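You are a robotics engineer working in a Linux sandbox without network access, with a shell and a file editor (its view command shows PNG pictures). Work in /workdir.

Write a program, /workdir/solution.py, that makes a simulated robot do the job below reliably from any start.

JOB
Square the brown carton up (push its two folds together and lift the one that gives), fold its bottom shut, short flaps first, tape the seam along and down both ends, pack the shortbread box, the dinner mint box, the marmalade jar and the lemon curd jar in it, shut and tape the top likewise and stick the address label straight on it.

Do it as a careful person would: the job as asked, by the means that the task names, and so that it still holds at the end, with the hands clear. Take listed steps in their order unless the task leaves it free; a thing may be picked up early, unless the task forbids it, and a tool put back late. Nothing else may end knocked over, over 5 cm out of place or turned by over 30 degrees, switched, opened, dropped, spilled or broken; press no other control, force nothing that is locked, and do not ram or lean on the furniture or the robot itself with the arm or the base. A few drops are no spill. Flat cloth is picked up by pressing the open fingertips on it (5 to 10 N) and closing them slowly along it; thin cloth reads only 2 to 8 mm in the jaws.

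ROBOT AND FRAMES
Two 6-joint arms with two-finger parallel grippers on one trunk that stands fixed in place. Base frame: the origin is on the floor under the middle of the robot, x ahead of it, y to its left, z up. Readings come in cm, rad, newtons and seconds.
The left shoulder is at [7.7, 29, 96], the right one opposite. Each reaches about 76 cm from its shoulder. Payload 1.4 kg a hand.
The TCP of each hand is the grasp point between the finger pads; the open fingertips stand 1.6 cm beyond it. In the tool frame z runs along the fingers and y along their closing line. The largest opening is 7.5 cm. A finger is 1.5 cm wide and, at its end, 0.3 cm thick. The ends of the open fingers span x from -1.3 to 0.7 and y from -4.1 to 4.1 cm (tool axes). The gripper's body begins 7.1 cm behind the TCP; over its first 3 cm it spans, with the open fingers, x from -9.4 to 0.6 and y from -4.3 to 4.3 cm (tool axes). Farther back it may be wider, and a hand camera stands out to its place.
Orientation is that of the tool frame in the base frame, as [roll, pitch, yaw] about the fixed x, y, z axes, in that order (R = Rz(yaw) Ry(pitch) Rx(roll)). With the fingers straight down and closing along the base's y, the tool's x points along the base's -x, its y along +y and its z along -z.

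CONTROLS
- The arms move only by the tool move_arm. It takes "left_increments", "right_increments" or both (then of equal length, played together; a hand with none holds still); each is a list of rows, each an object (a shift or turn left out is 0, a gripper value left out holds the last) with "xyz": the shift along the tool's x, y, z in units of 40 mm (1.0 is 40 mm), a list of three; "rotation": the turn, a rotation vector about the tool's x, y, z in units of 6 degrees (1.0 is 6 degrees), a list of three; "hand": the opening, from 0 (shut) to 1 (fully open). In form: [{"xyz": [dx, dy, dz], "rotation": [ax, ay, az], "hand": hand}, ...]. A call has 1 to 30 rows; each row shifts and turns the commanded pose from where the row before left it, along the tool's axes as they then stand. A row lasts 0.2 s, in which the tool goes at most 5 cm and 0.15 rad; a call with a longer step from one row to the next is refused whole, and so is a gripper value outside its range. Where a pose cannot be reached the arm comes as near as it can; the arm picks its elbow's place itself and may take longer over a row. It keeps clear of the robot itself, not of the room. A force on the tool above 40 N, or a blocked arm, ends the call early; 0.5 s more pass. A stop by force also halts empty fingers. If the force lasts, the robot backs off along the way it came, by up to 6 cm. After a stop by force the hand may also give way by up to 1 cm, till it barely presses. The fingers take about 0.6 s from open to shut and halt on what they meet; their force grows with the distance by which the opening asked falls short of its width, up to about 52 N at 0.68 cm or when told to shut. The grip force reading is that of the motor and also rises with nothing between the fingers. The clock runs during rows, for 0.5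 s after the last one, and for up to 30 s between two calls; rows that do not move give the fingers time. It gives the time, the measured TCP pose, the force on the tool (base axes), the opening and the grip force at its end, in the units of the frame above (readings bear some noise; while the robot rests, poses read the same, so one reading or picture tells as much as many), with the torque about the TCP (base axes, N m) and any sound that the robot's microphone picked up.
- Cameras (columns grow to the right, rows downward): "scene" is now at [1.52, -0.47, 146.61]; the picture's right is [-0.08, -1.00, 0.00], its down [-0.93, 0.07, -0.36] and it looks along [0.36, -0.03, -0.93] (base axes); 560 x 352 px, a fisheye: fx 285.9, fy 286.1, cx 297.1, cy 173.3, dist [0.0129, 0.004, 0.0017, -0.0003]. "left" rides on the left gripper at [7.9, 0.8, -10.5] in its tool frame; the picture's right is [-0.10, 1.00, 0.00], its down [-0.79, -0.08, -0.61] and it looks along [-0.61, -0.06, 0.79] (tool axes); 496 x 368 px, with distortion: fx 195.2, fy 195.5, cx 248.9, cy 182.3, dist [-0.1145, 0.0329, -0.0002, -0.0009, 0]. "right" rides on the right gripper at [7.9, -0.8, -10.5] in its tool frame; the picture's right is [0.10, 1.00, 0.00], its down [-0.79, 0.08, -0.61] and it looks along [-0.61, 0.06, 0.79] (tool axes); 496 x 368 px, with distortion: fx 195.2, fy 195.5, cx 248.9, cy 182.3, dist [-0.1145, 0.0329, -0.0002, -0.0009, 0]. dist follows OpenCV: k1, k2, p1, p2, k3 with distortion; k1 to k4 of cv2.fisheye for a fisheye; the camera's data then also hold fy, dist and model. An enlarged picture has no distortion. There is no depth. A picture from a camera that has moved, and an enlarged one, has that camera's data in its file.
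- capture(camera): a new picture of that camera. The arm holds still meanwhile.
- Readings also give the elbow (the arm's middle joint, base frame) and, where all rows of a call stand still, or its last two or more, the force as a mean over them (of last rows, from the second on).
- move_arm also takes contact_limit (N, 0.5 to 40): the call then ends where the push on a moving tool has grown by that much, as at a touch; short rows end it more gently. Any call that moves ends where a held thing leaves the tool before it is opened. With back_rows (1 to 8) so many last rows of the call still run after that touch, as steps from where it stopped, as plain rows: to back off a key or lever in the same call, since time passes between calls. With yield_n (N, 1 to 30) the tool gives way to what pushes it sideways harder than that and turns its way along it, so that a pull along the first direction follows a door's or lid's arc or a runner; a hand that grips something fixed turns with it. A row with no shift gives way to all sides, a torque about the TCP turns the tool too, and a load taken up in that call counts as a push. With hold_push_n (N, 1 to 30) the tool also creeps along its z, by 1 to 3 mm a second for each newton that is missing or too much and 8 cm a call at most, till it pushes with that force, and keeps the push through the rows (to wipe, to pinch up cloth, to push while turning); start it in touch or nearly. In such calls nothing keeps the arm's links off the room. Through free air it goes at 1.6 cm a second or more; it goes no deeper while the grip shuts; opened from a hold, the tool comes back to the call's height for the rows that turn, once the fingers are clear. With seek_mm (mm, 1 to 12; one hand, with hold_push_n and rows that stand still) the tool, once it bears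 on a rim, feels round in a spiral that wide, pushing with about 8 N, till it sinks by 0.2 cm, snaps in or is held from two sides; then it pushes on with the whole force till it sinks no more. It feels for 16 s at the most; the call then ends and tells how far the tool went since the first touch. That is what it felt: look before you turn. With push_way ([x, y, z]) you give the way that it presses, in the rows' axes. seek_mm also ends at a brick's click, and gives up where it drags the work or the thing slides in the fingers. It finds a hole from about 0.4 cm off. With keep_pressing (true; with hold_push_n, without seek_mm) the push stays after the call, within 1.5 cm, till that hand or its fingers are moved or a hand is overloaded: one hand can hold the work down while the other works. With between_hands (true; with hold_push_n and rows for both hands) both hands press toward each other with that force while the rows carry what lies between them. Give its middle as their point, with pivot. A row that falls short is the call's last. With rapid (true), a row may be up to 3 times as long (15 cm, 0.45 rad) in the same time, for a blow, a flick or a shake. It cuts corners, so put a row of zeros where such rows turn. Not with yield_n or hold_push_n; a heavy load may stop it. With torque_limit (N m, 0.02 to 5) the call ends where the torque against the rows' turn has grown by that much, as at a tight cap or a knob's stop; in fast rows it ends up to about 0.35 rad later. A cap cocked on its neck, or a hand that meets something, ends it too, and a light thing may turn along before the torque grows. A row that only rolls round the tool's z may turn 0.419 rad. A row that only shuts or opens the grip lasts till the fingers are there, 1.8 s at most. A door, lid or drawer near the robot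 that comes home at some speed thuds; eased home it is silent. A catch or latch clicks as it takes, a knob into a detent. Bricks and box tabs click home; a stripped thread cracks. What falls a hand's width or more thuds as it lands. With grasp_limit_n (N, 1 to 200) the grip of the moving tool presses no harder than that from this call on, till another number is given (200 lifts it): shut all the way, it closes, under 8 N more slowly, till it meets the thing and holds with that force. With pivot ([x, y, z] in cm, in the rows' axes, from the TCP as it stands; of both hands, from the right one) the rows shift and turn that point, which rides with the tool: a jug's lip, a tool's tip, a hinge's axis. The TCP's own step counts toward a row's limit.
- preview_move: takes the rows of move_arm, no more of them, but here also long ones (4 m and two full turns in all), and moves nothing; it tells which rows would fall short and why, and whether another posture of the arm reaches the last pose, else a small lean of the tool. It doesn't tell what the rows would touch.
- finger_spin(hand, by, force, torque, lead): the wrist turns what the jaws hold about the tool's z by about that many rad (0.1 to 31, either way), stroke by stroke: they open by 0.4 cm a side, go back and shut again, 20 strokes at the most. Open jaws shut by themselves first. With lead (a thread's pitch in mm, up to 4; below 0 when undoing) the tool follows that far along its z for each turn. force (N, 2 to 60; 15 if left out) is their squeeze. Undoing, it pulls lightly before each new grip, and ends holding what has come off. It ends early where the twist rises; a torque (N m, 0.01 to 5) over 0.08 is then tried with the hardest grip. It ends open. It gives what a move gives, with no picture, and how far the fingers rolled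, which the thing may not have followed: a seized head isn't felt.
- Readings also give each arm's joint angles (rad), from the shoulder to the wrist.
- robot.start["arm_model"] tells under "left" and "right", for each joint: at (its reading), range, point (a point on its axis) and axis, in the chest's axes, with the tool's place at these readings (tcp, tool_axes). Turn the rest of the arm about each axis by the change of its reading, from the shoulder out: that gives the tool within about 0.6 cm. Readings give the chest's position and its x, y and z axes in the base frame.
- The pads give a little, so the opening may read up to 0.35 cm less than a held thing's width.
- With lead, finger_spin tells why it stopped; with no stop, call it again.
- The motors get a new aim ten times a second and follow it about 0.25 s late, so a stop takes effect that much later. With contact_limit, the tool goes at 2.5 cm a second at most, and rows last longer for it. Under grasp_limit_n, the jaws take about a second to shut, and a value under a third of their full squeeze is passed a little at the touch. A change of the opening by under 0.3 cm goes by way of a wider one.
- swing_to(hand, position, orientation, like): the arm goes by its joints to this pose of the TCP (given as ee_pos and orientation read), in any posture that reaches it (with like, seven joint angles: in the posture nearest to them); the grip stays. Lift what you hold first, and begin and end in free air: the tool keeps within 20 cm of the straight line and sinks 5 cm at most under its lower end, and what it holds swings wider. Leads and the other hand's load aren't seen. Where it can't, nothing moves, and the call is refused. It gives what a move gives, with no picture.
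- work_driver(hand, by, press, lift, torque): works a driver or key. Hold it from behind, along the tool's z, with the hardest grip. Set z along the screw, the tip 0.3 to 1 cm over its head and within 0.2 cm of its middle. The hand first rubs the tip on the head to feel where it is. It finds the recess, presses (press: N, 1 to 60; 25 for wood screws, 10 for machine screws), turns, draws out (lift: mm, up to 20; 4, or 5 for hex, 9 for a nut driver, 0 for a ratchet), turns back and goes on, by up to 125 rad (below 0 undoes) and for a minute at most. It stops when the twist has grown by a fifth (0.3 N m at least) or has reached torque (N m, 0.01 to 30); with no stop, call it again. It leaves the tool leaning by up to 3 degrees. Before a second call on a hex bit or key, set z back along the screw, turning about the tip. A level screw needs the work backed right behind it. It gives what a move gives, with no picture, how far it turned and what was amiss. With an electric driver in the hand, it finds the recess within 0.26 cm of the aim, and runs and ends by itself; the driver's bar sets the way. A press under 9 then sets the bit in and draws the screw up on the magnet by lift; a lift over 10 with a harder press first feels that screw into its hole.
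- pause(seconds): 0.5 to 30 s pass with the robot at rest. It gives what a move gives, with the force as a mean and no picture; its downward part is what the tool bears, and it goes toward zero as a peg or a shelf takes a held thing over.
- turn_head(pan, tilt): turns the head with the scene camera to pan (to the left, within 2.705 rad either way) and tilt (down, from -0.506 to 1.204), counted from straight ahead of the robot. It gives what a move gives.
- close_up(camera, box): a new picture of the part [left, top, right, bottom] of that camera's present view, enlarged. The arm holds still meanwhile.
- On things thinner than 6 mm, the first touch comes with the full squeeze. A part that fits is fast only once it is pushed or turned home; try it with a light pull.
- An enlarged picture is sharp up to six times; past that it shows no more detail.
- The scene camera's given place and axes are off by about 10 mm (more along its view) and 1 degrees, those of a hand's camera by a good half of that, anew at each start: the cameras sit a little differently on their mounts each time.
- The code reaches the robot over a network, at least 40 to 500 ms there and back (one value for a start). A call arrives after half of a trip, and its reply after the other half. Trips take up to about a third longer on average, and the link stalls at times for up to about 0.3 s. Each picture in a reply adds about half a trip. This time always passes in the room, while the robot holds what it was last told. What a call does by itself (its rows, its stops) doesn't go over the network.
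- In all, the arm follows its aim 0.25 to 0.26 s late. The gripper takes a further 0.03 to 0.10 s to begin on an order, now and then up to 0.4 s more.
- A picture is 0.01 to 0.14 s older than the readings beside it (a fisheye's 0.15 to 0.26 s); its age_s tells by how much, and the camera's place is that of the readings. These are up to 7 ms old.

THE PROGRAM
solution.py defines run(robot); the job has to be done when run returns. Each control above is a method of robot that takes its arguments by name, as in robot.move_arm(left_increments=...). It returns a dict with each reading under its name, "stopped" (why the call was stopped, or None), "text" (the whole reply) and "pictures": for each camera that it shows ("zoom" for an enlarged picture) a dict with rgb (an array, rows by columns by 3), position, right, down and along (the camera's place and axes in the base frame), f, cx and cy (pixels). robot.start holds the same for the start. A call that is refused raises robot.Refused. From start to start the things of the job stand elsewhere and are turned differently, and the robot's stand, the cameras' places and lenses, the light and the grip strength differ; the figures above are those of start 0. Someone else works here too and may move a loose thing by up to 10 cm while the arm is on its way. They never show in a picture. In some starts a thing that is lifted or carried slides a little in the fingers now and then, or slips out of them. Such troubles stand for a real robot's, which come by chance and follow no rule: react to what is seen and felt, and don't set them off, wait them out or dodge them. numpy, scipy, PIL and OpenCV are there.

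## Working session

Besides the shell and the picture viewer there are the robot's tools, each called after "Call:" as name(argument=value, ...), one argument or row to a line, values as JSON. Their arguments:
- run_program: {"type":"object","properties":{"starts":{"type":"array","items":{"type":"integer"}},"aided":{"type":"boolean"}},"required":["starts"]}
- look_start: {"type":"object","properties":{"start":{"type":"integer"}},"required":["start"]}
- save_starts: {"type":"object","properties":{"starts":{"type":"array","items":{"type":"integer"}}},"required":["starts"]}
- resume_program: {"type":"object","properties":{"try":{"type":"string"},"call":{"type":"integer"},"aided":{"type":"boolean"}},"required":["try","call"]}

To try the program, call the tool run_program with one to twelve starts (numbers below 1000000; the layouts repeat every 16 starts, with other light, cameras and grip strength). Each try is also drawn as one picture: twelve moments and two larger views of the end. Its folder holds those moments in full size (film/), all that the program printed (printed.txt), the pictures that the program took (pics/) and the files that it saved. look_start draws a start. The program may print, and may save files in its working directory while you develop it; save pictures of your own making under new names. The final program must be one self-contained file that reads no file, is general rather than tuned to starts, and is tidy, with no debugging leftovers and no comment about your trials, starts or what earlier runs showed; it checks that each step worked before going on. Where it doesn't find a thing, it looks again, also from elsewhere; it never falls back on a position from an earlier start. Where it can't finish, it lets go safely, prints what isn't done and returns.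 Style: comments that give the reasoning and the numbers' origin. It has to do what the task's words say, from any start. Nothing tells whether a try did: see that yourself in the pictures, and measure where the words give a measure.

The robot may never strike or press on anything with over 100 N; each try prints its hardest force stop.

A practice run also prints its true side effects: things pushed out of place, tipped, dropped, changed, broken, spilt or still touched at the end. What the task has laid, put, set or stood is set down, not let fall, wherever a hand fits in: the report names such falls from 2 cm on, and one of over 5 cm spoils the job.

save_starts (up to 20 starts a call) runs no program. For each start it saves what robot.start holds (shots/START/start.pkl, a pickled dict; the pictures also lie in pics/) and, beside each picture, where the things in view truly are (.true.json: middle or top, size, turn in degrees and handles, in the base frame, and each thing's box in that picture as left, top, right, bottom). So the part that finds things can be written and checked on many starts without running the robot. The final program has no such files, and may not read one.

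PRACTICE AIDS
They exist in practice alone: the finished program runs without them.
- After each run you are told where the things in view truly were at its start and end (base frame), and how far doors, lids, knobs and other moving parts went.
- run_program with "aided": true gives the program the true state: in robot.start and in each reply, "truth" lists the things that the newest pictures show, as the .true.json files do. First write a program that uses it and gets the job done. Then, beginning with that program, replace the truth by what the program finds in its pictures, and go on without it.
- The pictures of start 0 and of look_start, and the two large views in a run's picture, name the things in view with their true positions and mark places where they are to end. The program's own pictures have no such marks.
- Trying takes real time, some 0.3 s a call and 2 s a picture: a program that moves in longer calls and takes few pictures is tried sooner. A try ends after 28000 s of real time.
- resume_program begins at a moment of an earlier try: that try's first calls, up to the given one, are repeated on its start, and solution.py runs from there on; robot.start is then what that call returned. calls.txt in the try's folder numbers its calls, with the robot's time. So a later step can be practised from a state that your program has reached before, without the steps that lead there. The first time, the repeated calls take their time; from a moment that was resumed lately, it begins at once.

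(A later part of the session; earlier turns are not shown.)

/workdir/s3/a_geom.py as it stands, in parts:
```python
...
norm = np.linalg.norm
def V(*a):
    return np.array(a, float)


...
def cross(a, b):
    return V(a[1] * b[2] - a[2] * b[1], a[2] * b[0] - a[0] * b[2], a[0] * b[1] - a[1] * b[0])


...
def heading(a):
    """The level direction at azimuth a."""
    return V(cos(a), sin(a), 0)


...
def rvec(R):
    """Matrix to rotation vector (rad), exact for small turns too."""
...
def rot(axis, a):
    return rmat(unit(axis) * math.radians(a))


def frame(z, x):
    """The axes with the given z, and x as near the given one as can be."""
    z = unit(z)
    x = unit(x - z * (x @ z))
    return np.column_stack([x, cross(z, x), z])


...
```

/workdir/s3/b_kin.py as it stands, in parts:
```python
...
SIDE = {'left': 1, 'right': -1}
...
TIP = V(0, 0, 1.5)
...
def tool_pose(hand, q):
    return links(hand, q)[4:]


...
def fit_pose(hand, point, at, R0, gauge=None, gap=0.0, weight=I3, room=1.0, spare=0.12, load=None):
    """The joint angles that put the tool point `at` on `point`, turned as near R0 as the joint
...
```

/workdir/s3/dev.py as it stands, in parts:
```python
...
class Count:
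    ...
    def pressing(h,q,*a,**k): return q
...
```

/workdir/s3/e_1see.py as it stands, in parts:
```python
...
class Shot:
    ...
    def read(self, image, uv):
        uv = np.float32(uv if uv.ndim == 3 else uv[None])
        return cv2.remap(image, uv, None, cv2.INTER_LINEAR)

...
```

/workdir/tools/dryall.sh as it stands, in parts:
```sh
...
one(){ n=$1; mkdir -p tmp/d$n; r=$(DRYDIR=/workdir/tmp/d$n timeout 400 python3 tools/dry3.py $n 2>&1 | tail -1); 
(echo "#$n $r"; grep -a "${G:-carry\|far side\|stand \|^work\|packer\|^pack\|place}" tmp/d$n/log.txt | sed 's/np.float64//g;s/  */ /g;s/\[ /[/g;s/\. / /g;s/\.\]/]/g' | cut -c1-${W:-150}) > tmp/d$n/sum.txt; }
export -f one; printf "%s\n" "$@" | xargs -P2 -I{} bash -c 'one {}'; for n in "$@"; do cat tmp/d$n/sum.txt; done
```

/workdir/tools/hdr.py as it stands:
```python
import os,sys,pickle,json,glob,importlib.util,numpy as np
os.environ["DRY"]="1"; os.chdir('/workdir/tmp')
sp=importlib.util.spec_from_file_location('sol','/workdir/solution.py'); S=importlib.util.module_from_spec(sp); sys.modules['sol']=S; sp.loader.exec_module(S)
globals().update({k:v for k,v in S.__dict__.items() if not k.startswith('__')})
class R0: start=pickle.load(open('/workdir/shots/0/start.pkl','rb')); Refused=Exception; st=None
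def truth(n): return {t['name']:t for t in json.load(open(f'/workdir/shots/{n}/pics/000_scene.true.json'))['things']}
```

Call:
run_program(
  starts=[4,5],
  aided=true,
)

```text
start 4: the program ran to its end; ended at 454 s after 263 calls; force stops 1, the hardest at 40 N; side effects: none; picture: runs/062_start4/film.png
truly, at the start (base frame, cm): brown carton middle [29.4, -4.1, 74.2], turned -89.0 degrees; shortbread box middle [37.1, 20.9, 75.8], turned 102.0 degrees; brown carton inside top [24.9, -4.1, 82.8], turned -89.0 degrees; dinner mint box middle [56.4, -5.9, 75.5], turned 73.0 degrees; marmalade jar middle [45.8, 24.8, 77.0], turned -80.0 degrees; lemon curd jar middle [28.7, 21.1, 77.0], turned -16.0 degrees; address label middle [58.9, -28.2, 81.5], turned -85.0 degrees; microwave timer dial middle [43.0, 41.7, 100.7], turned to 0.0 degrees (shut 0.0, open 300.0); brown carton front bottom flap middle [20.0, -4.1, 74.2], turned to 0.0 degrees (shut 90.0, open 0.0); brown carton left bottom flap middle [20.4, -0.6, 74.9], turned to 0.0 degrees (shut 90.0, open 0.0); brown carton left wall middle [29.4, -0.5, 74.9], turned to 2.0 degrees (shut 90.0, open 0.0); brown carton back wall middle [29.6, -21.0, 75.2], turned to 178.0 degrees (shut 90.0, open 0.0); brown carton back bottom flap middle [20.2, -21.1, 75.2], turned to 0.0 degrees (shut 90.0, open 0.0); brown carton left top flap middle [38.4, -0.5, 74.9], turned to 0.0 degrees (shut 90.0, open 0.0); brown carton front top flap middle [38.8, -4.0, 74.2], turned to 0.0 degrees (shut 90.0, open 0.0); brown carton back top flap middle [38.9, -21.0, 75.2], turned to 0.0 degrees (shut 90.0, open 0.0)
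truly, at the end (base frame, cm): brown carton middle [28.9, -9.3, 74.2], turned -83.0 degrees; shortbread box middle [37.1, 20.9, 75.8], turned 102.0 degrees; brown carton inside top [24.5, -9.9, 82.9], turned -83.0 degrees; dinner mint box middle [48.0, 14.9, 75.5], turned 15.0 degrees; marmalade jar middle [45.8, 24.8, 77.0], turned -80.0 degrees; lemon curd jar middle [28.7, 21.1, 77.0], turned -16.0 degrees; address label middle [58.9, -28.2, 81.5], turned -85.0 degrees; microwave timer dial middle [43.0, 41.7, 100.7], turned to 0.0 degrees (shut 0.0, open 300.0); microwave power dial middle [43.0, 41.7, 110.4], turned to 180.0 degrees (shut 0.0, open 180.0); microwave door middle [45.8, 64.6, 105.1], turned to 0.0 degrees (shut 0.0, open 100.0); red tape gun middle [36.4, -50.2, 76.9], turned 15.0 degrees; brown carton back wall middle [31.0, -26.2, 75.2], turned to 177.8 degrees (shut 90.0, open 0.0); brown carton back bottom flap middle [21.7, -27.3, 75.2], turned to 0.6 degrees (shut 90.0, open 0.0); brown carton back top flap middle [40.3, -25.0, 75.2], turned to 0.2 degrees (shut 90.0, open 0.0); top sink unit drawer middle [49.6, 64.5, 78.8], slid to 0.0 (shut 0.0, open 47.5); label feeder middle [61.5, -28.0, 77.7], turned -85.0 degrees
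truly, parts that move: microwave timer dial turns from 0 (shut) to 300 (open) degrees: 0 at the start, 0 to 0 on the way, 0 at the end; brown carton front bottom flap turns from 90 (shut) to 0 (open) degrees: 0 at the start, 0 to 1.7 on the way, 0.8 at the end; brown carton left bottom flap turns from 90 (shut) to 0 (open) degrees: 0 at the start, -0.9 to 0.4 on the way, -0.4 at the end; brown carton left wall turns from 90 (shut) to 0 (open) degrees: 2 at the start, 2 to 17.1 on the way, 2.2 at the end; brown carton back wall turns from 90 (shut) to 0 (open) degrees: 178 at the start, 162.9 to 178 on the way, 177.8 at the end; brown carton back bottom flap turns from 90 (shut) to 0 (open) degrees: 0 at the start, -1 to 2.2 on the way, 0.6 at the end; brown carton left top flap turns from 90 (shut) to 0 (open) degrees: 0 at the start, -0.1 to 0 on the way, -0 at the end; brown carton front top flap turns from 90 (shut) to 0 (open) degrees: 0 at the start, 0 to 0.4 on the way, 0.4 at the end

start 5: the program ran to its end; ended at 460 s after 266 calls; force stops 0; side effects: none; picture: runs/062_start5/film.png
truly, at the start (base frame, cm): brown carton middle [40.7, -13.1, 74.2], turned -108.0 degrees; shortbread box middle [57.0, 5.1, 75.8], turned -64.0 degrees; brown carton inside top [36.5, -11.7, 82.8], turned -108.0 degrees; dinner mint box middle [59.6, -24.6, 75.5], turned 108.0 degrees; marmalade jar middle [31.9, 11.4, 77.0], turned 9.0 degrees; lemon curd jar middle [45.8, 7.7, 77.0], turned -3.0 degrees; address label middle [58.1, -38.3, 81.5], turned -103.0 degrees; microwave timer dial middle [48.0, 31.6, 100.7], turned to 0.0 degrees (shut 0.0, open 300.0); microwave power dial middle [48.0, 31.6, 110.4], turned to 180.0 degrees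 (shut 0.0, open 180.0); microwave door middle [50.8, 54.6, 105.1], turned to 0.0 degrees (shut 0.0, open 100.0); brown carton right bottom flap middle [25.8, -29.7, 74.5], turned to -0.0 degrees (shut 90.0, open 0.0); brown carton right wall middle [34.3, -32.6, 74.5], turned to 2.0 degrees (shut 90.0, open 0.0); brown carton back bottom flap middle [26.5, -26.3, 75.2], turned to 0.0 degrees (shut 90.0, open 0.0); red tape gun middle [44.4, -57.5, 76.9], turned -8.0 degrees; brown carton back wall middle [35.4, -29.2, 75.2], turned to 178.0 degrees (shut 90.0, open 0.0); top sink unit drawer middle [54.6, 54.5, 78.8], slid to 0.0 (shut 0.0, open 47.5)
truly, at the end (base frame, cm): brown carton middle [39.3, -20.4, 74.2], turned -104.0 degrees; shortbread box middle [57.0, 5.1, 75.8], turned -64.0 degrees; brown carton inside top [35.0, -19.4, 82.8], turned -104.0 degrees; dinner mint box middle [51.7, 18.8, 75.5], turned -161.0 degrees; marmalade jar middle [31.9, 11.4, 77.0], turned 9.0 degrees; lemon curd jar middle [45.8, 7.7, 77.0], turned -3.0 degrees; address label middle [58.1, -38.3, 81.5], turned -103.0 degrees; microwave timer dial middle [48.0, 31.6, 100.7], turned to 0.0 degrees (shut 0.0, open 300.0); microwave power dial middle [48.0, 31.6, 110.4], turned to 180.0 degrees (shut 0.0, open 180.0); microwave door middle [50.8, 54.6, 105.1], turned to 0.0 degrees (shut 0.0, open 100.0); brown carton back wall middle [35.4, -36.6, 77.8], turned to 168.9 degrees (shut 90.0, open 0.0); brown carton back bottom flap middle [26.3, -34.4, 77.8], turned to 0.0 degrees (shut 90.0, open 0.0); brown carton right bottom flap middle [25.8, -38.1, 75.8], turned to -0.1 degrees (shut 90.0, open 0.0); brown carton back top flap middle [44.5, -38.8, 77.8], turned to 0.0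 degrees (shut 90.0, open 0.0); red tape gun middle [44.4, -57.5, 76.9], turned -8.0 degrees; top sink unit drawer middle [54.6, 54.5, 78.8], slid to 0.0 (shut 0.0, open 47.5)
truly, parts that move: microwave timer dial turns from 0 (shut) to 300 (open) degrees: 0 at the start, 0 to 0 on the way, 0 at the end; microwave power dial turns from 0 (shut) to 180 (open) degrees: 180 at the start, 180 to 180 on the way, 180 at the end; microwave door turns from 0 (shut) to 100 (open) degrees: 0 at the start, 0 to 0 on the way, 0 at the end; brown carton right bottom flap turns from 90 (shut) to 0 (open) degrees: -0 at the start, -0.1 to -0 on the way, -0.1 at the end; brown carton right wall turns from 90 (shut) to 0 (open) degrees: 2 at the start, 2 to 2 on the way, 2 at the end; brown carton back bottom flap turns from 90 (shut) to 0 (open) degrees: 0 at the start, 0 to 0 on the way, 0 at the end; brown carton back wall turns from 90 (shut) to 0 (open) degrees: 178 at the start, 138.6 to 178 on the way, 168.9 at the end; top sink unit drawer slides from 0 (shut) to 475 (open) mm: 0 at the start, 0 to 0 on the way, 0 at the end
```

```bash
cd /workdir; for s in 4 5; do echo "## $s"; grep "^RESULT\|^(2,\|^(38\|^squeeze\|STOP\|^beside\|FAIL\|CRASH" runs/062_start$s/log.txt | sed 's/array//g;s/ bot.*//;s/  */ /g' | cut -c1-120; done
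```

```text
## 4
beside 0.44 0 [([ 0.1, -4.4, -9. ]), ([-0.1, 4.4, -9. ])]
squeeze {'left': ([0. , 0. , 0.3]), 'right': ([ 0., 0., -0.])} -0.04
(2, 18) [-0.2 -0.3 0.2] [ 1. -40.8 0.8] | C[29.4, -4.1, 74.2] y-89.0 t0 wall 2
(38, 5) [ 0.3 -5. 1. ] [ 0.1 -40.1 10.2] | C[29.4, -8.3, 74.2] y-87.0 t0 wall 2
RESULT 0.2 0.15 18 3 apart 36.32 | C[29.4, -8.3, 74.2] y-87.0 t0 wall 2
beside 0.43 1 [([ 0.3, -4.4, -9. ]), ([ 0.2, 3.6, -9.3])]
squeeze {'left': ([0. , 0. , 0.4]), 'right': ([ 0., 0., -0.])} -0.02
(2, 18) [-0. -0.5 0.3] [ 2.9 -40.8 0.7] | C[29.2, -8.1, 74.2] y-86.0 t0 wall 3
(38, 5) [ 0.2 -2. 0.1] [ 3.1 -41.6 9.6] | C[29.5, -9.8, 76.0] y-86.0 t9 wall 13
RESULT 0.4 0.15 18 3 apart 40.85 | C[29.5, -9.8, 76.0] y-86.0 t9 wall 13
beside 0.43 1 [([ 0.1, -4.4, -9. ]), ([ 0.2, 3.6, -9.3])]
squeeze {'left': ([0. , 0. , 0.4]), 'right': ([ 0., 0., -0.])} -0.08
(2, 18) [-0.2 -0.4 0.2] [ 2.8 -40.6 0.8] | C[29.0, -8.1, 74.2] y-86.0 t0 wall 4
(38, 5) [ 0.1 -1.8 0.1] [ 3.1 -41.3 9.8] | C[29.4, -9.5, 76.3] y-86.0 t10 wall 11
RESULT 0.6 0.15 18 3 apart 40.84 | C[29.4, -9.5, 76.3] y-86.0 t10 wall 11
beside 0.42 1 [([ 0.1, -4.4, -9. ]), ([ 0.2, 3.6, -9.3])]
squeeze {'left': ([0. , 0. , 0.4]), 'right': ([ 0., 0., -0.])} -0.09
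(2, 18) [-0.1 -0.6 0.3] [ 3.3 -40.7 0.8] | C[29.1, -8.3, 74.2] y-86.0 t0 wall 4
(38, 5) [ 0.1 -2.6 0.1] [ 3.8 -42. 9.7] | C[29.3, -10.7, 75.7] y-85.0 t7 wall 17
RESULT 0.2 0 18 0 apart 40.8 | C[29.3, -10.7, 75.7] y-85.0 t7 wall 17
beside 0.42 1 [([-0. , -4.4, -9. ]), ([ 0.2, 3.6, -9.3])]
squeeze {'left': ([0. , 0. , 0.4]), 'right': ([ 0., 0., -0.])} -0.03
(2, 26) [-0.2 -0.7 0.3] [ 3.1 -40.5 1. ] | C[28.9, -8.2, 74.2] y-85.0 t0 wall 3
(38, 5) [ 0.2 -1.8 0.1] [ 3.4 -41.4 9.8] | C[29.3, -9.7, 76.1] y-86.0 t9 wall 11
RESULT 0.2 0.15 26 3 apart 40.94 | C[29.3, -9.7, 76.1] y-86.0 t9 wall 11
beside 0.42 1 [([ 0. , -4.4, -9. ]), ([ 0.2, 3.5, -9.4])]
squeeze {'left': ([0. , 0. , 0.4]), 'right': ([ 0., 0., -0.])} -0.04
(2, 26) [-0.1 -0.7 0.3] [ 3.3 -40.4 1.1] | C[29.2, -8.2, 74.2] y-86.0 t0 wall 5
(38, 5) [ 0.2 -1.8 0.2] [ 3.3 -41.2 10. ] | C[29.4, -9.7, 76.1] y-87.0 t9 wall 13
RESULT 0.4 0.15 26 3 apart 40.78 | C[29.4, -9.7, 76.1] y-87.0 t9 wall 13
beside 0.42 1 [([ 0.1, -4.4, -9. ]), ([ 0.4, 3.4, -9.4])]
squeeze {'left': ([0. , 0. , 0.4]), 'right': ([ 0., 0., -0.])} -0.07
(2, 26) [-0.1 -0.7 0.3] [ 3.5 -40.3 1.1] | C[29.3, -8.5, 74.2] y-85.0 t0 wall 5
(38, 5) [ 0.1 -2.1 0.1] [ 3.5 -41.3 9.9] | C[29.5, -10.3, 75.8] y-85.0 t8 wall 17
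RESULT 0.6 0.15 26 3 apart 40.58 | C[29.5, -10.3, 75.8] y-85.0 t8 wall 17
beside 0.41 2 [([-0.1, -4.4, -9. ]), ([ 0.2, 3.1, -9.5])]
squeeze {'left': ([0. , 0. , 0.4]), 'right': ([ 0., 0., -0.])} -0.08
(2, 12) [-0. -0.3 0.2] [ 4.2 -40.8 0.9] | C[29.1, -8.0, 74.3] y-84.0 t1 wall 2
STOP 193 stopped in row 8 (left hand): the force on the tool passed its limit at 40 N (the readings are from after the 
beside 0.42 1 [([-0.2, -4.4, -9. ]), ([ 0.4, 3.4, -9.4])]
squeeze {'left': ([0. , 0. , 0.4]), 'right': ([ 0., 0., -0.])} 0.03
(2, 18) [-0.1 -0.4 0.2] [ 4.4 -40.5 0.7] | C[29.0, -8.8, 74.2] y-84.0 t0 wall 2
(38, 5) [ 0. -1.9 0.1] [ 4.5 -41.3 9.8] | C[29.3, -10.3, 75.9] y-85.0 t8 wall 13
RESULT 0 0.15 18 3 apart 40.78 | C[29.3, -10.3, 75.9] y-85.0 t8 wall 13
beside 0.42 1 [([-0.3, -4.4, -9. ]), ([ 0.4, 3.4, -9.4])]
squeeze {'left': ([0. , 0. , 0.4]), 'right': ([0., 0., 0.])} -0.04
(2, 26) [-0. -0.6 0.4] [ 4.4 -40.3 0.8] | C[29.0, -8.8, 74.3] y-84.0 t1 wall 2
(38, 5) [ 0.1 -1.9 0.1] [ 4.7 -41.4 9.7] | C[29.2, -10.3, 76.2] y-84.0 t8 wall 12
RESULT 0 0.15 26 3 apart 40.93 | C[29.2, -10.3, 76.2] y-84.0 t8 wall 12
beside 0.42 1 [([-0.4, -4.4, -9. ]), ([ 0.4, 3.3, -9.4])]
squeeze {'left': ([0. , 0. , 0.3]), 'right': ([ 0., 0., -0.])} 0.01
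(2, 18) [-0.1 -0.4 0.2] [ 4.9 -40.4 0.8] | C[29.0, -8.8, 74.2] y-84.0 t0 wall 2
(38, 5) [-0. -2.1 0.1] [ 5.2 -41.3 9.8] | C[29.3, -10.7, 75.6] y-84.0 t6 wall 17
RESULT -0.2 0.15 18 3 apart 40.67 | C[29.3, -10.7, 75.6] y-84.0 t6 wall 17
## 5
beside 0.41 0 [([-0.7, -4. , -9.1]), ([ 1.4, 4.2, -9. ])]
squeeze {'left': ([ 0., 0., -0.]), 'right': ([0. , 0. , 0.4])} -0.22
(2, 18) [-0.1 -0.8 0.2] [-12.9 -38.7 0.6] | C[40.8, -12.6, 74.2] y-108.0 t0 wall 2
(38, 5) [ 0.3 -2.1 0.2] [-13. -39.3 9.7] | C[40.9, -13.8, 76.9] y-109.0 t13 wall 2
RESULT 0.2 0.15 18 3 apart 40.91 | C[40.9, -13.8, 76.9] y-109.0 t13 wall 2
beside 0.41 0 [([-0.7, -4.2, -9. ]), ([ 1.3, 4.2, -9. ])]
squeeze {'left': ([ 0. , 0. , -0.1]), 'right': ([0. , 0. , 0.5])} -0.22
(2, 18) [-0.1 -0.8 0.3] [-12.6 -38.8 0.6] | C[40.8, -13.1, 74.3] y-108.0 t0 wall 2
(38, 5) [ 0.1 -1.9 0.2] [-12.8 -39.1 9.8] | C[40.8, -14.0, 77.0] y-109.0 t13 wall 2
RESULT 0.4 0.15 18 3 apart 40.76 | C[40.8, -14.0, 77.0] y-109.0 t13 wall 2
beside 0.4 0 [([-0.6, -4.1, -9.1]), ([ 1.3, 4.2, -9. ])]
squeeze {'left': ([ 0. , 0. , -0.1]), 'right': ([0. , 0. , 0.4])} -0.25
(2, 18) [-0.1 -0.8 0.3] [-12.4 -38.8 0.7] | C[40.9, -13.4, 74.3] y-107.0 t1 wall 2
(38, 5) [ 0.2 -1.9 0.2] [-12.4 -39.2 9.8] | C[40.9, -14.4, 77.0] y-108.0 t14 wall 2
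RESULT 0.6 0.15 18 3 apart 40.78 | C[40.9, -14.4, 77.0] y-108.0 t14 wall 2
beside 0.41 0 [([-0.6, -4.2, -9.1]), ([ 1.3, 4.2, -9. ])]
squeeze {'left': ([ 0. , 0. , -0.1]), 'right': ([0. , 0. , 0.4])} -0.19
(2, 18) [-0. -0.9 0.3] [-11.9 -39. 0.7] | C[41.0, -13.7, 74.2] y-107.0 t0 wall 2
(38, 5) [-0.3 -3.3 0.3] [-12. -39.4 9.9] | C[40.3, -16.7, 74.2] y-107.0 t0 wall 35
RESULT 0.2 0 18 0 apart 39.29 | C[40.3, -16.7, 74.2] y-107.0 t0 wall 35
beside 0.41 0 [([-0.6, -4.1, -9.1]), ([ 1.2, 4.2, -9. ])]
squeeze {'left': ([ 0. , 0. , -0.1]), 'right': ([0. , 0. , 0.4])} -0.24
(2, 26) [-0.2 -1.1 0.3] [-11.3 -38.8 1. ] | C[40.9, -13.7, 74.2] y-106.0 t0 wall 4
(38, 5) [-0.2 -3.3 0.2] [-11.5 -39.1 9.9] | C[40.4, -16.6, 74.2] y-107.0 t0 wall 37
RESULT 0.2 0.15 26 3 apart 39.07 | C[40.4, -16.6, 74.2] y-107.0 t0 wall 37
beside 0.42 0 [([-0.6, -4.2, -9.1]), ([ 1.3, 4.1, -9. ])]
squeeze {'left': ([ 0. , 0. , -0.1]), 'right': ([0. , 0. , 0.4])} -0.52
(2, 26) [-0.1 -1.2 0.4] [-10.7 -38.9 1.1] | C[40.8, -14.2, 74.2] y-105.0 t0 wall 7
(38, 5) [-0.4 -3.8 0.3] [-10.9 -39. 10. ] | C[40.0, -17.5, 74.2] y-106.0 t0 wall 40
RESULT 0.4 0.15 26 3 apart 38.57 | C[40.0, -17.5, 74.2] y-106.0 t0 wall 40
beside 0.43 0 [([-1. , -4.1, -9.1]), ([ 1.1, 4.3, -9. ])]
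squeeze {'left': ([0., 0., 0.]), 'right': ([0. , 0. , 0.4])} 1.4
(2, 26) [ 0. -1.1 0.3] [-10.4 -38.5 1.9] | C[40.6, -14.8, 74.2] y-105.0 t0 wall 12
(38, 5) [-0.4 -4.3 1. ] [-10.2 -39.2 10.4] | C[39.9, -18.7, 76.3] y-105.0 t7 wall 33
RESULT 0.6 0.15 26 3 apart 36.03 | C[39.9, -18.7, 76.3] y-105.0 t7 wall 33
beside 0.44 0 [([-1.1, -4.3, -9. ]), ([ 1.1, 4.3, -9. ])]
squeeze {'left': ([0., 0., 0.]), 'right': ([0. , 0. , 0.4])} -0.45
(2, 12) [ 0.3 -0.7 0.2] [-10. -39.7 1.1] | C[40.0, -16.0, 74.2] y-104.0 t0 wall 6
(38, 5) [-0. -3.7 0.3] [-10.2 -39.4 10.2] | C[39.4, -19.3, 74.2] y-105.0 t0 wall 40
RESULT 0 0.15 12 3 apart 38.86 | C[39.4, -19.3, 74.2] y-105.0 t0 wall 40
beside 0.44 0 [([-1.1, -4.3, -9. ]), ([ 1.1, 4.3, -9. ])]
squeeze {'left': ([ 0. , 0. , -0.1]), 'right': ([0. , 0. , 0.4])} -0.29
(2, 18) [ 0.3 -0.8 0.2] [-10.2 -39.1 1.4] | C[39.9, -17.2, 74.2] y-104.0 t0 wall 9
(38, 5) [ 0.1 -4.1 0.5] [-10.3 -39.1 10.1] | C[39.3, -20.8, 74.6] y-106.0 t1 wall 40
RESULT 0 0.15 18 3 apart 38.03 | C[39.3, -20.8, 74.6] y-106.0 t1 wall 40
beside 0.44 0 [([-1.1, -4.3, -9. ]), ([ 1.1, 4.3, -9. ])]
squeeze {'left': ([ 0. , 0. , -0.1]), 'right': ([0. , 0. , 0.4])} -0.29
(2, 26) [ 0.2 -1.2 0.4] [-10.2 -39.1 1.2] | C[39.8, -18.3, 74.2] y-104.0 t0 wall 6
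(38, 5) [ 0.1 -3.5 0.3] [-10.2 -39.4 10. ] | C[39.2, -21.3, 74.2] y-105.0 t0 wall 38
RESULT 0 0.15 26 3 apart 38.87 | C[39.2, -21.3, 74.2] y-105.0 t0 wall 38
beside 0.44 0 [([-1. , -4.3, -9. ]), ([ 1. , 4.3, -9. ])]
squeeze {'left': ([ 0. , 0. , -0.1]), 'right': ([0. , 0. , 0.4])} -0.14
(2, 18) [ 0.2 -0.8 0.2] [-10.1 -38.8 1.6] | C[39.6, -19.1, 74.2] y-104.0 t0 wall 11
(38, 5) [-0.3 -4.3 0.3] [-10.1 -39.1 10.1] | C[38.7, -23.1, 74.5] y-104.0 t1 wall 41
RESULT -0.2 0.15 18 3 apart 37.57 | C[38.7, -23.1, 74.5] y-104.0 t1 wall 41
```

```bash
cd /workdir; grep -B3 -A3 "STOP 193" runs/062_start4/log.txt | cut -c1-260; grep force runs/062_start4/log.txt | sed 's/array//g' | head -8; grep force runs/062_start5/log.txt | sed 's/array//g'| head -5; grep -A1 "^ *193\|^ *192" runs/062_start4/calls.txt | cut -c1-300 | head; cat > tmp/t1.py <<'E'
exec(open('/workdir/tools/hdr.py').read())
for nm,p,yaw in (('S4',V(29.4,8,74.4),94),('S5',V(44.4,-1.7,74.4),72),('S3',V(45,10,74.4),90),('S6',V(42.5,12,74.4),90),('S5r',V(31.5,-41,75),72)):
    h='right' if 'r' in nm else 'left'
    u=heading(yaw); n=cross(Z,u); R=rot(n,26*SIDE[h])@frame(-Z,n); q=fit_pose(h,p,TIP,R)[0]; q2=pressing(h,q,-u*28*SIDE[h]); a,b=tool_pose(h,q),tool_pose(h,q2)
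    print(nm,q.round(2).tolist(),(q2-q).round(2).tolist(),norm(a[0]-b[0]).round(1),np.degrees(norm(rvec(a[1].T@b[1]))).round())
E
python3 tmp/t1.py
```

```text
   -0.8 [array([-0., -3.,  0.]), array([ 0., -2., -1.])]
squeeze {'left': array([0. , 0. , 0.4]), 'right': array([ 0.,  0., -0.])} -0.08
(2, 12) [-0.  -0.3  0.2] [  4.2 -40.8   0.9] | C[29.1, -8.0, 74.3] y-84.0 t1 wall 2 bot -0 nan 0 0 top 0 nan 0 0
STOP 193 stopped in row 8 (left hand): the force on the tool passed its limit at 40 N (the readings are from after the 
AGAIN stopped in row 8 (left hand): the force on the tool passed its limit at 40 N (the readings are from after the stop); the commanded pose is now the measured one
anchor right [ 0.1 -0.   0.1] {'left'}
anchor left [-0.1  0.  -0.2] set()
STOP 193 stopped in row 8 (left hand): the force on the tool passed its limit at 40 N (the readings are from after the 
AGAIN stopped in row 8 (left hand): the force on the tool passed its limit at 40 N (the readings are from after the stop); the commanded pose is now the measured one
192 325.1 s move_arm
193 327.4 s move_arm
194 329.6 s pause
S4 [0.47, 0.51, 2.29, 0.09, 1.18, 0.59] [0.0, 0.0, 0.0, 0.0, 0.0, 0.0] 0.0 0.0
S5 [0.52, 1.22, 0.87, 0.95, 1.13, 0.22] [0.0, 0.0, 0.0, 0.0, 0.0, 0.0] 0.0 0.0
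S3 [0.27, 0.92, 1.47, 0.62, 1.13, 0.3] [0.0, 0.0, 0.0, 0.0, 0.0, 0.0] 0.0 0.0
S6 [0.24, 0.83, 1.65, 0.54, 1.13, 0.27] [0.0, 0.0, 0.0, 0.0, 0.0, 0.0] 0.0 0.0
S5r [-0.63, 0.64, 2.0, 0.65, 1.14, -0.35] [0.0, 0.0, 0.0, 0.0, 0.0, 0.0] 0.0 0.0
```

```bash
cd /workdir; sed -i 's/q2=pressing(h,q,-u\*28\*SIDE\[h\])/q2=q+deflection(h,q,-u*28*SIDE[h])/' tmp/t1.py; python3 tmp/t1.py; sed -n 1,200p runs/061_start6/log.txt | grep -n "flaps1" ; grep -A22 "ckpt lemo" runs/061_start6/log.txt | sed 's/array//g;s/  */ /g;s/ bot .* top/ top/' | cut -c1-150
```

```text
S4 [0.47, 0.51, 2.29, 0.09, 1.18, 0.59] [0.08, -0.04, -0.08, -0.34, -0.35, 0.11] 13.8 32.0
S5 [0.52, 1.22, 0.87, 0.95, 1.13, 0.22] [0.16, -0.02, -0.02, -0.13, -0.43, 0.11] 15.1 27.0
S3 [0.27, 0.92, 1.47, 0.62, 1.13, 0.3] [0.14, -0.02, -0.04, -0.18, -0.42, 0.11] 13.6 28.0
S6 [0.24, 0.83, 1.65, 0.54, 1.13, 0.27] [0.13, -0.02, -0.03, -0.16, -0.43, 0.11] 12.8 27.0
S5r [-0.63, 0.64, 2.0, 0.65, 1.14, -0.35] [0.1, 0.02, 0.05, 0.21, -0.45, 0.11] 11.9 31.0
148:== ckpt flaps1 call 240 t 529.2
== ckpt lemo call 215 t 462.0
 see#216 1.01 [40.6 -6.4 79.1] 88 n1 a90 [2, 0, 2, 1] | err [ 0. -0.2 -0.1] 0 a90 [1, 0, 2, 1] res 0.0
short 117 | C[49.3, -6.5, 79.2] y-92.0 t90 wall 89 top 126 114 nan nan
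 see#220 0.93 [40.6 -6.4 79. ] 88 n1 a90 [71, 70, 1, 0] | err [ 0. -0.1 -0.2] -0 a90 [70, 63, 0, 1] res 0.1
work 1.85 51
carry [ 40. -16. 79.] 124 0.18 [7.5, 0]
clamped [([ 0.3, 12.2, 1.9]), ([ -0.7, -12.1, 1.8])] | C[49.3, -6.6, 79.2] y-93.0 t90 wall 89 top 70 63 nan nan
carried [([-6.2, 9.8, 2.4]), ([ 7.1, -10.4, 2. ])] | C[48.1, -11.5, 79.2] y-58.0 t90 wall 89 top 70 63 nan nan
 see#225 0.89 [ 40.8 -16.4 78.9] 123 n1 a90 [71, 71, 1, 0] | err [-0. -0.1 -0.3] 0 a90 [70, 63, 1, 0] res 0.1
bar | C[51.1, -12.2, 79.2] y-69.0 t90 wall 89 top 88 89 -1 -7 [0.5 0.3 0.6]
far 40 | C[51.1, -12.2, 79.2] y-69.0 t90 wall 89 top 88 89 45 -8 [-3.2 8.7 6.8]
far 90 | C[51.1, -12.2, 79.2] y-69.0 t90 wall 89 top 95 90 90 -1 [-4.3 7.5 1. ]
 see#234 0.89 [ 43.1 -16. 78.9] 111 n1 a90 [88, 87, 47, -2] | err [ 0. -0.1 -0.3] -0 a90 [88, 86, 47, -1] res 0.1
near 40 | C[51.2, -12.6, 79.2] y-69.0 t90 wall nan top 88 87 46 43 [-0.3 -7.9 6.8]
near 90 | C[51.2, -12.6, 79.2] y-69.0 t90 wall nan top 90 90 46 87 [ 2.3 -6.8 1.3]
 see#240 0.96 [ 43.1 -15.9 78.8] 111 n1 a90 [88, 87, 47, 46] | err [ 0. -0.1 -0.4] -1 a90 [88, 88, 46, 44] res 0.1
== ckpt flaps1 call 240 t 529.2
 gun hover 0.94 [-0. 0. 0.]
gun gap 2.2
 gun 0.84 moved [ 0.5 -0.5 -1.1] [-2. -2. -1.] err [ 0. -0. -0.]
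shut [-2.6 -4.2 1.4] [ 6.3 -0.6 -7.7] -235.23 | C[51.2, -12.6, 79.2] y-69.0 t90 wall 89 top 90 90 90 87
 see#251 1.02 [ 43.1 -15.9 78.8] 111 n1 a90 [90, 90, 90, 90] | err [ 0. -0.1 -0.4] -0 a90 [90, 90, 90, 87] res 0.1
== ckpt hold1 call 251 t 553.9
```

```bash
cd /workdir; ls runs/061_start6/pics | wc -l; ls runs/061_start6/pics | sed -n 1,400p | grep -i "22[3-9]\|23[0-4]" | head -30; sed -n 224,236p runs/061_start6/calls.txt; grep -h -A3 "^ *see.*a90 \[[0-9]*, [0-9]*, -\?[0-9], -\?[0-9]\]" runs/061_start*/log.txt | grep "^bar\|see" | sed 's/array//g;s/  */ /g;s/| err.*//' | cut -c1-150 | grep -B1 "^bar"
```

```text
164
223_left.json
223_left.png
225_zoom.json
225_zoom.png
226_zoom.json
226_zoom.png
229_left.json
229_left.png
224 486.9 s move_arm
225 487.0 s close_up
226 494.4 s move_arm
227 497.4 s move_arm
228 499.0 s move_arm
229 502.3 s move_arm
230 504.0 s move_arm
231 506.7 s move_arm
232 508.9 s move_arm
233 512.8 s move_arm
234 512.8 s close_up
235 517.3 s move_arm
236 520.1 s move_arm
 see#328 0.94 [ 42.7 -16.2 78.8] 125 n1 a90 [71, 71, 0, -1] 
bar | C[49.7, -11.1, 79.2] y-56.0 t90 wall 89 bot 90 nan 90 90 top 93 93 0 1 [0.4 0.1 0.1]
--
 see#225 0.89 [ 40.8 -16.4 78.9] 123 n1 a90 [71, 71, 1, 0] 
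bar | C[51.1, -12.2, 79.2] y-69.0 t90 wall 89 bot 90 nan 90 90 top 88 89 -1 -7 [0.5 0.3 0.6]
```

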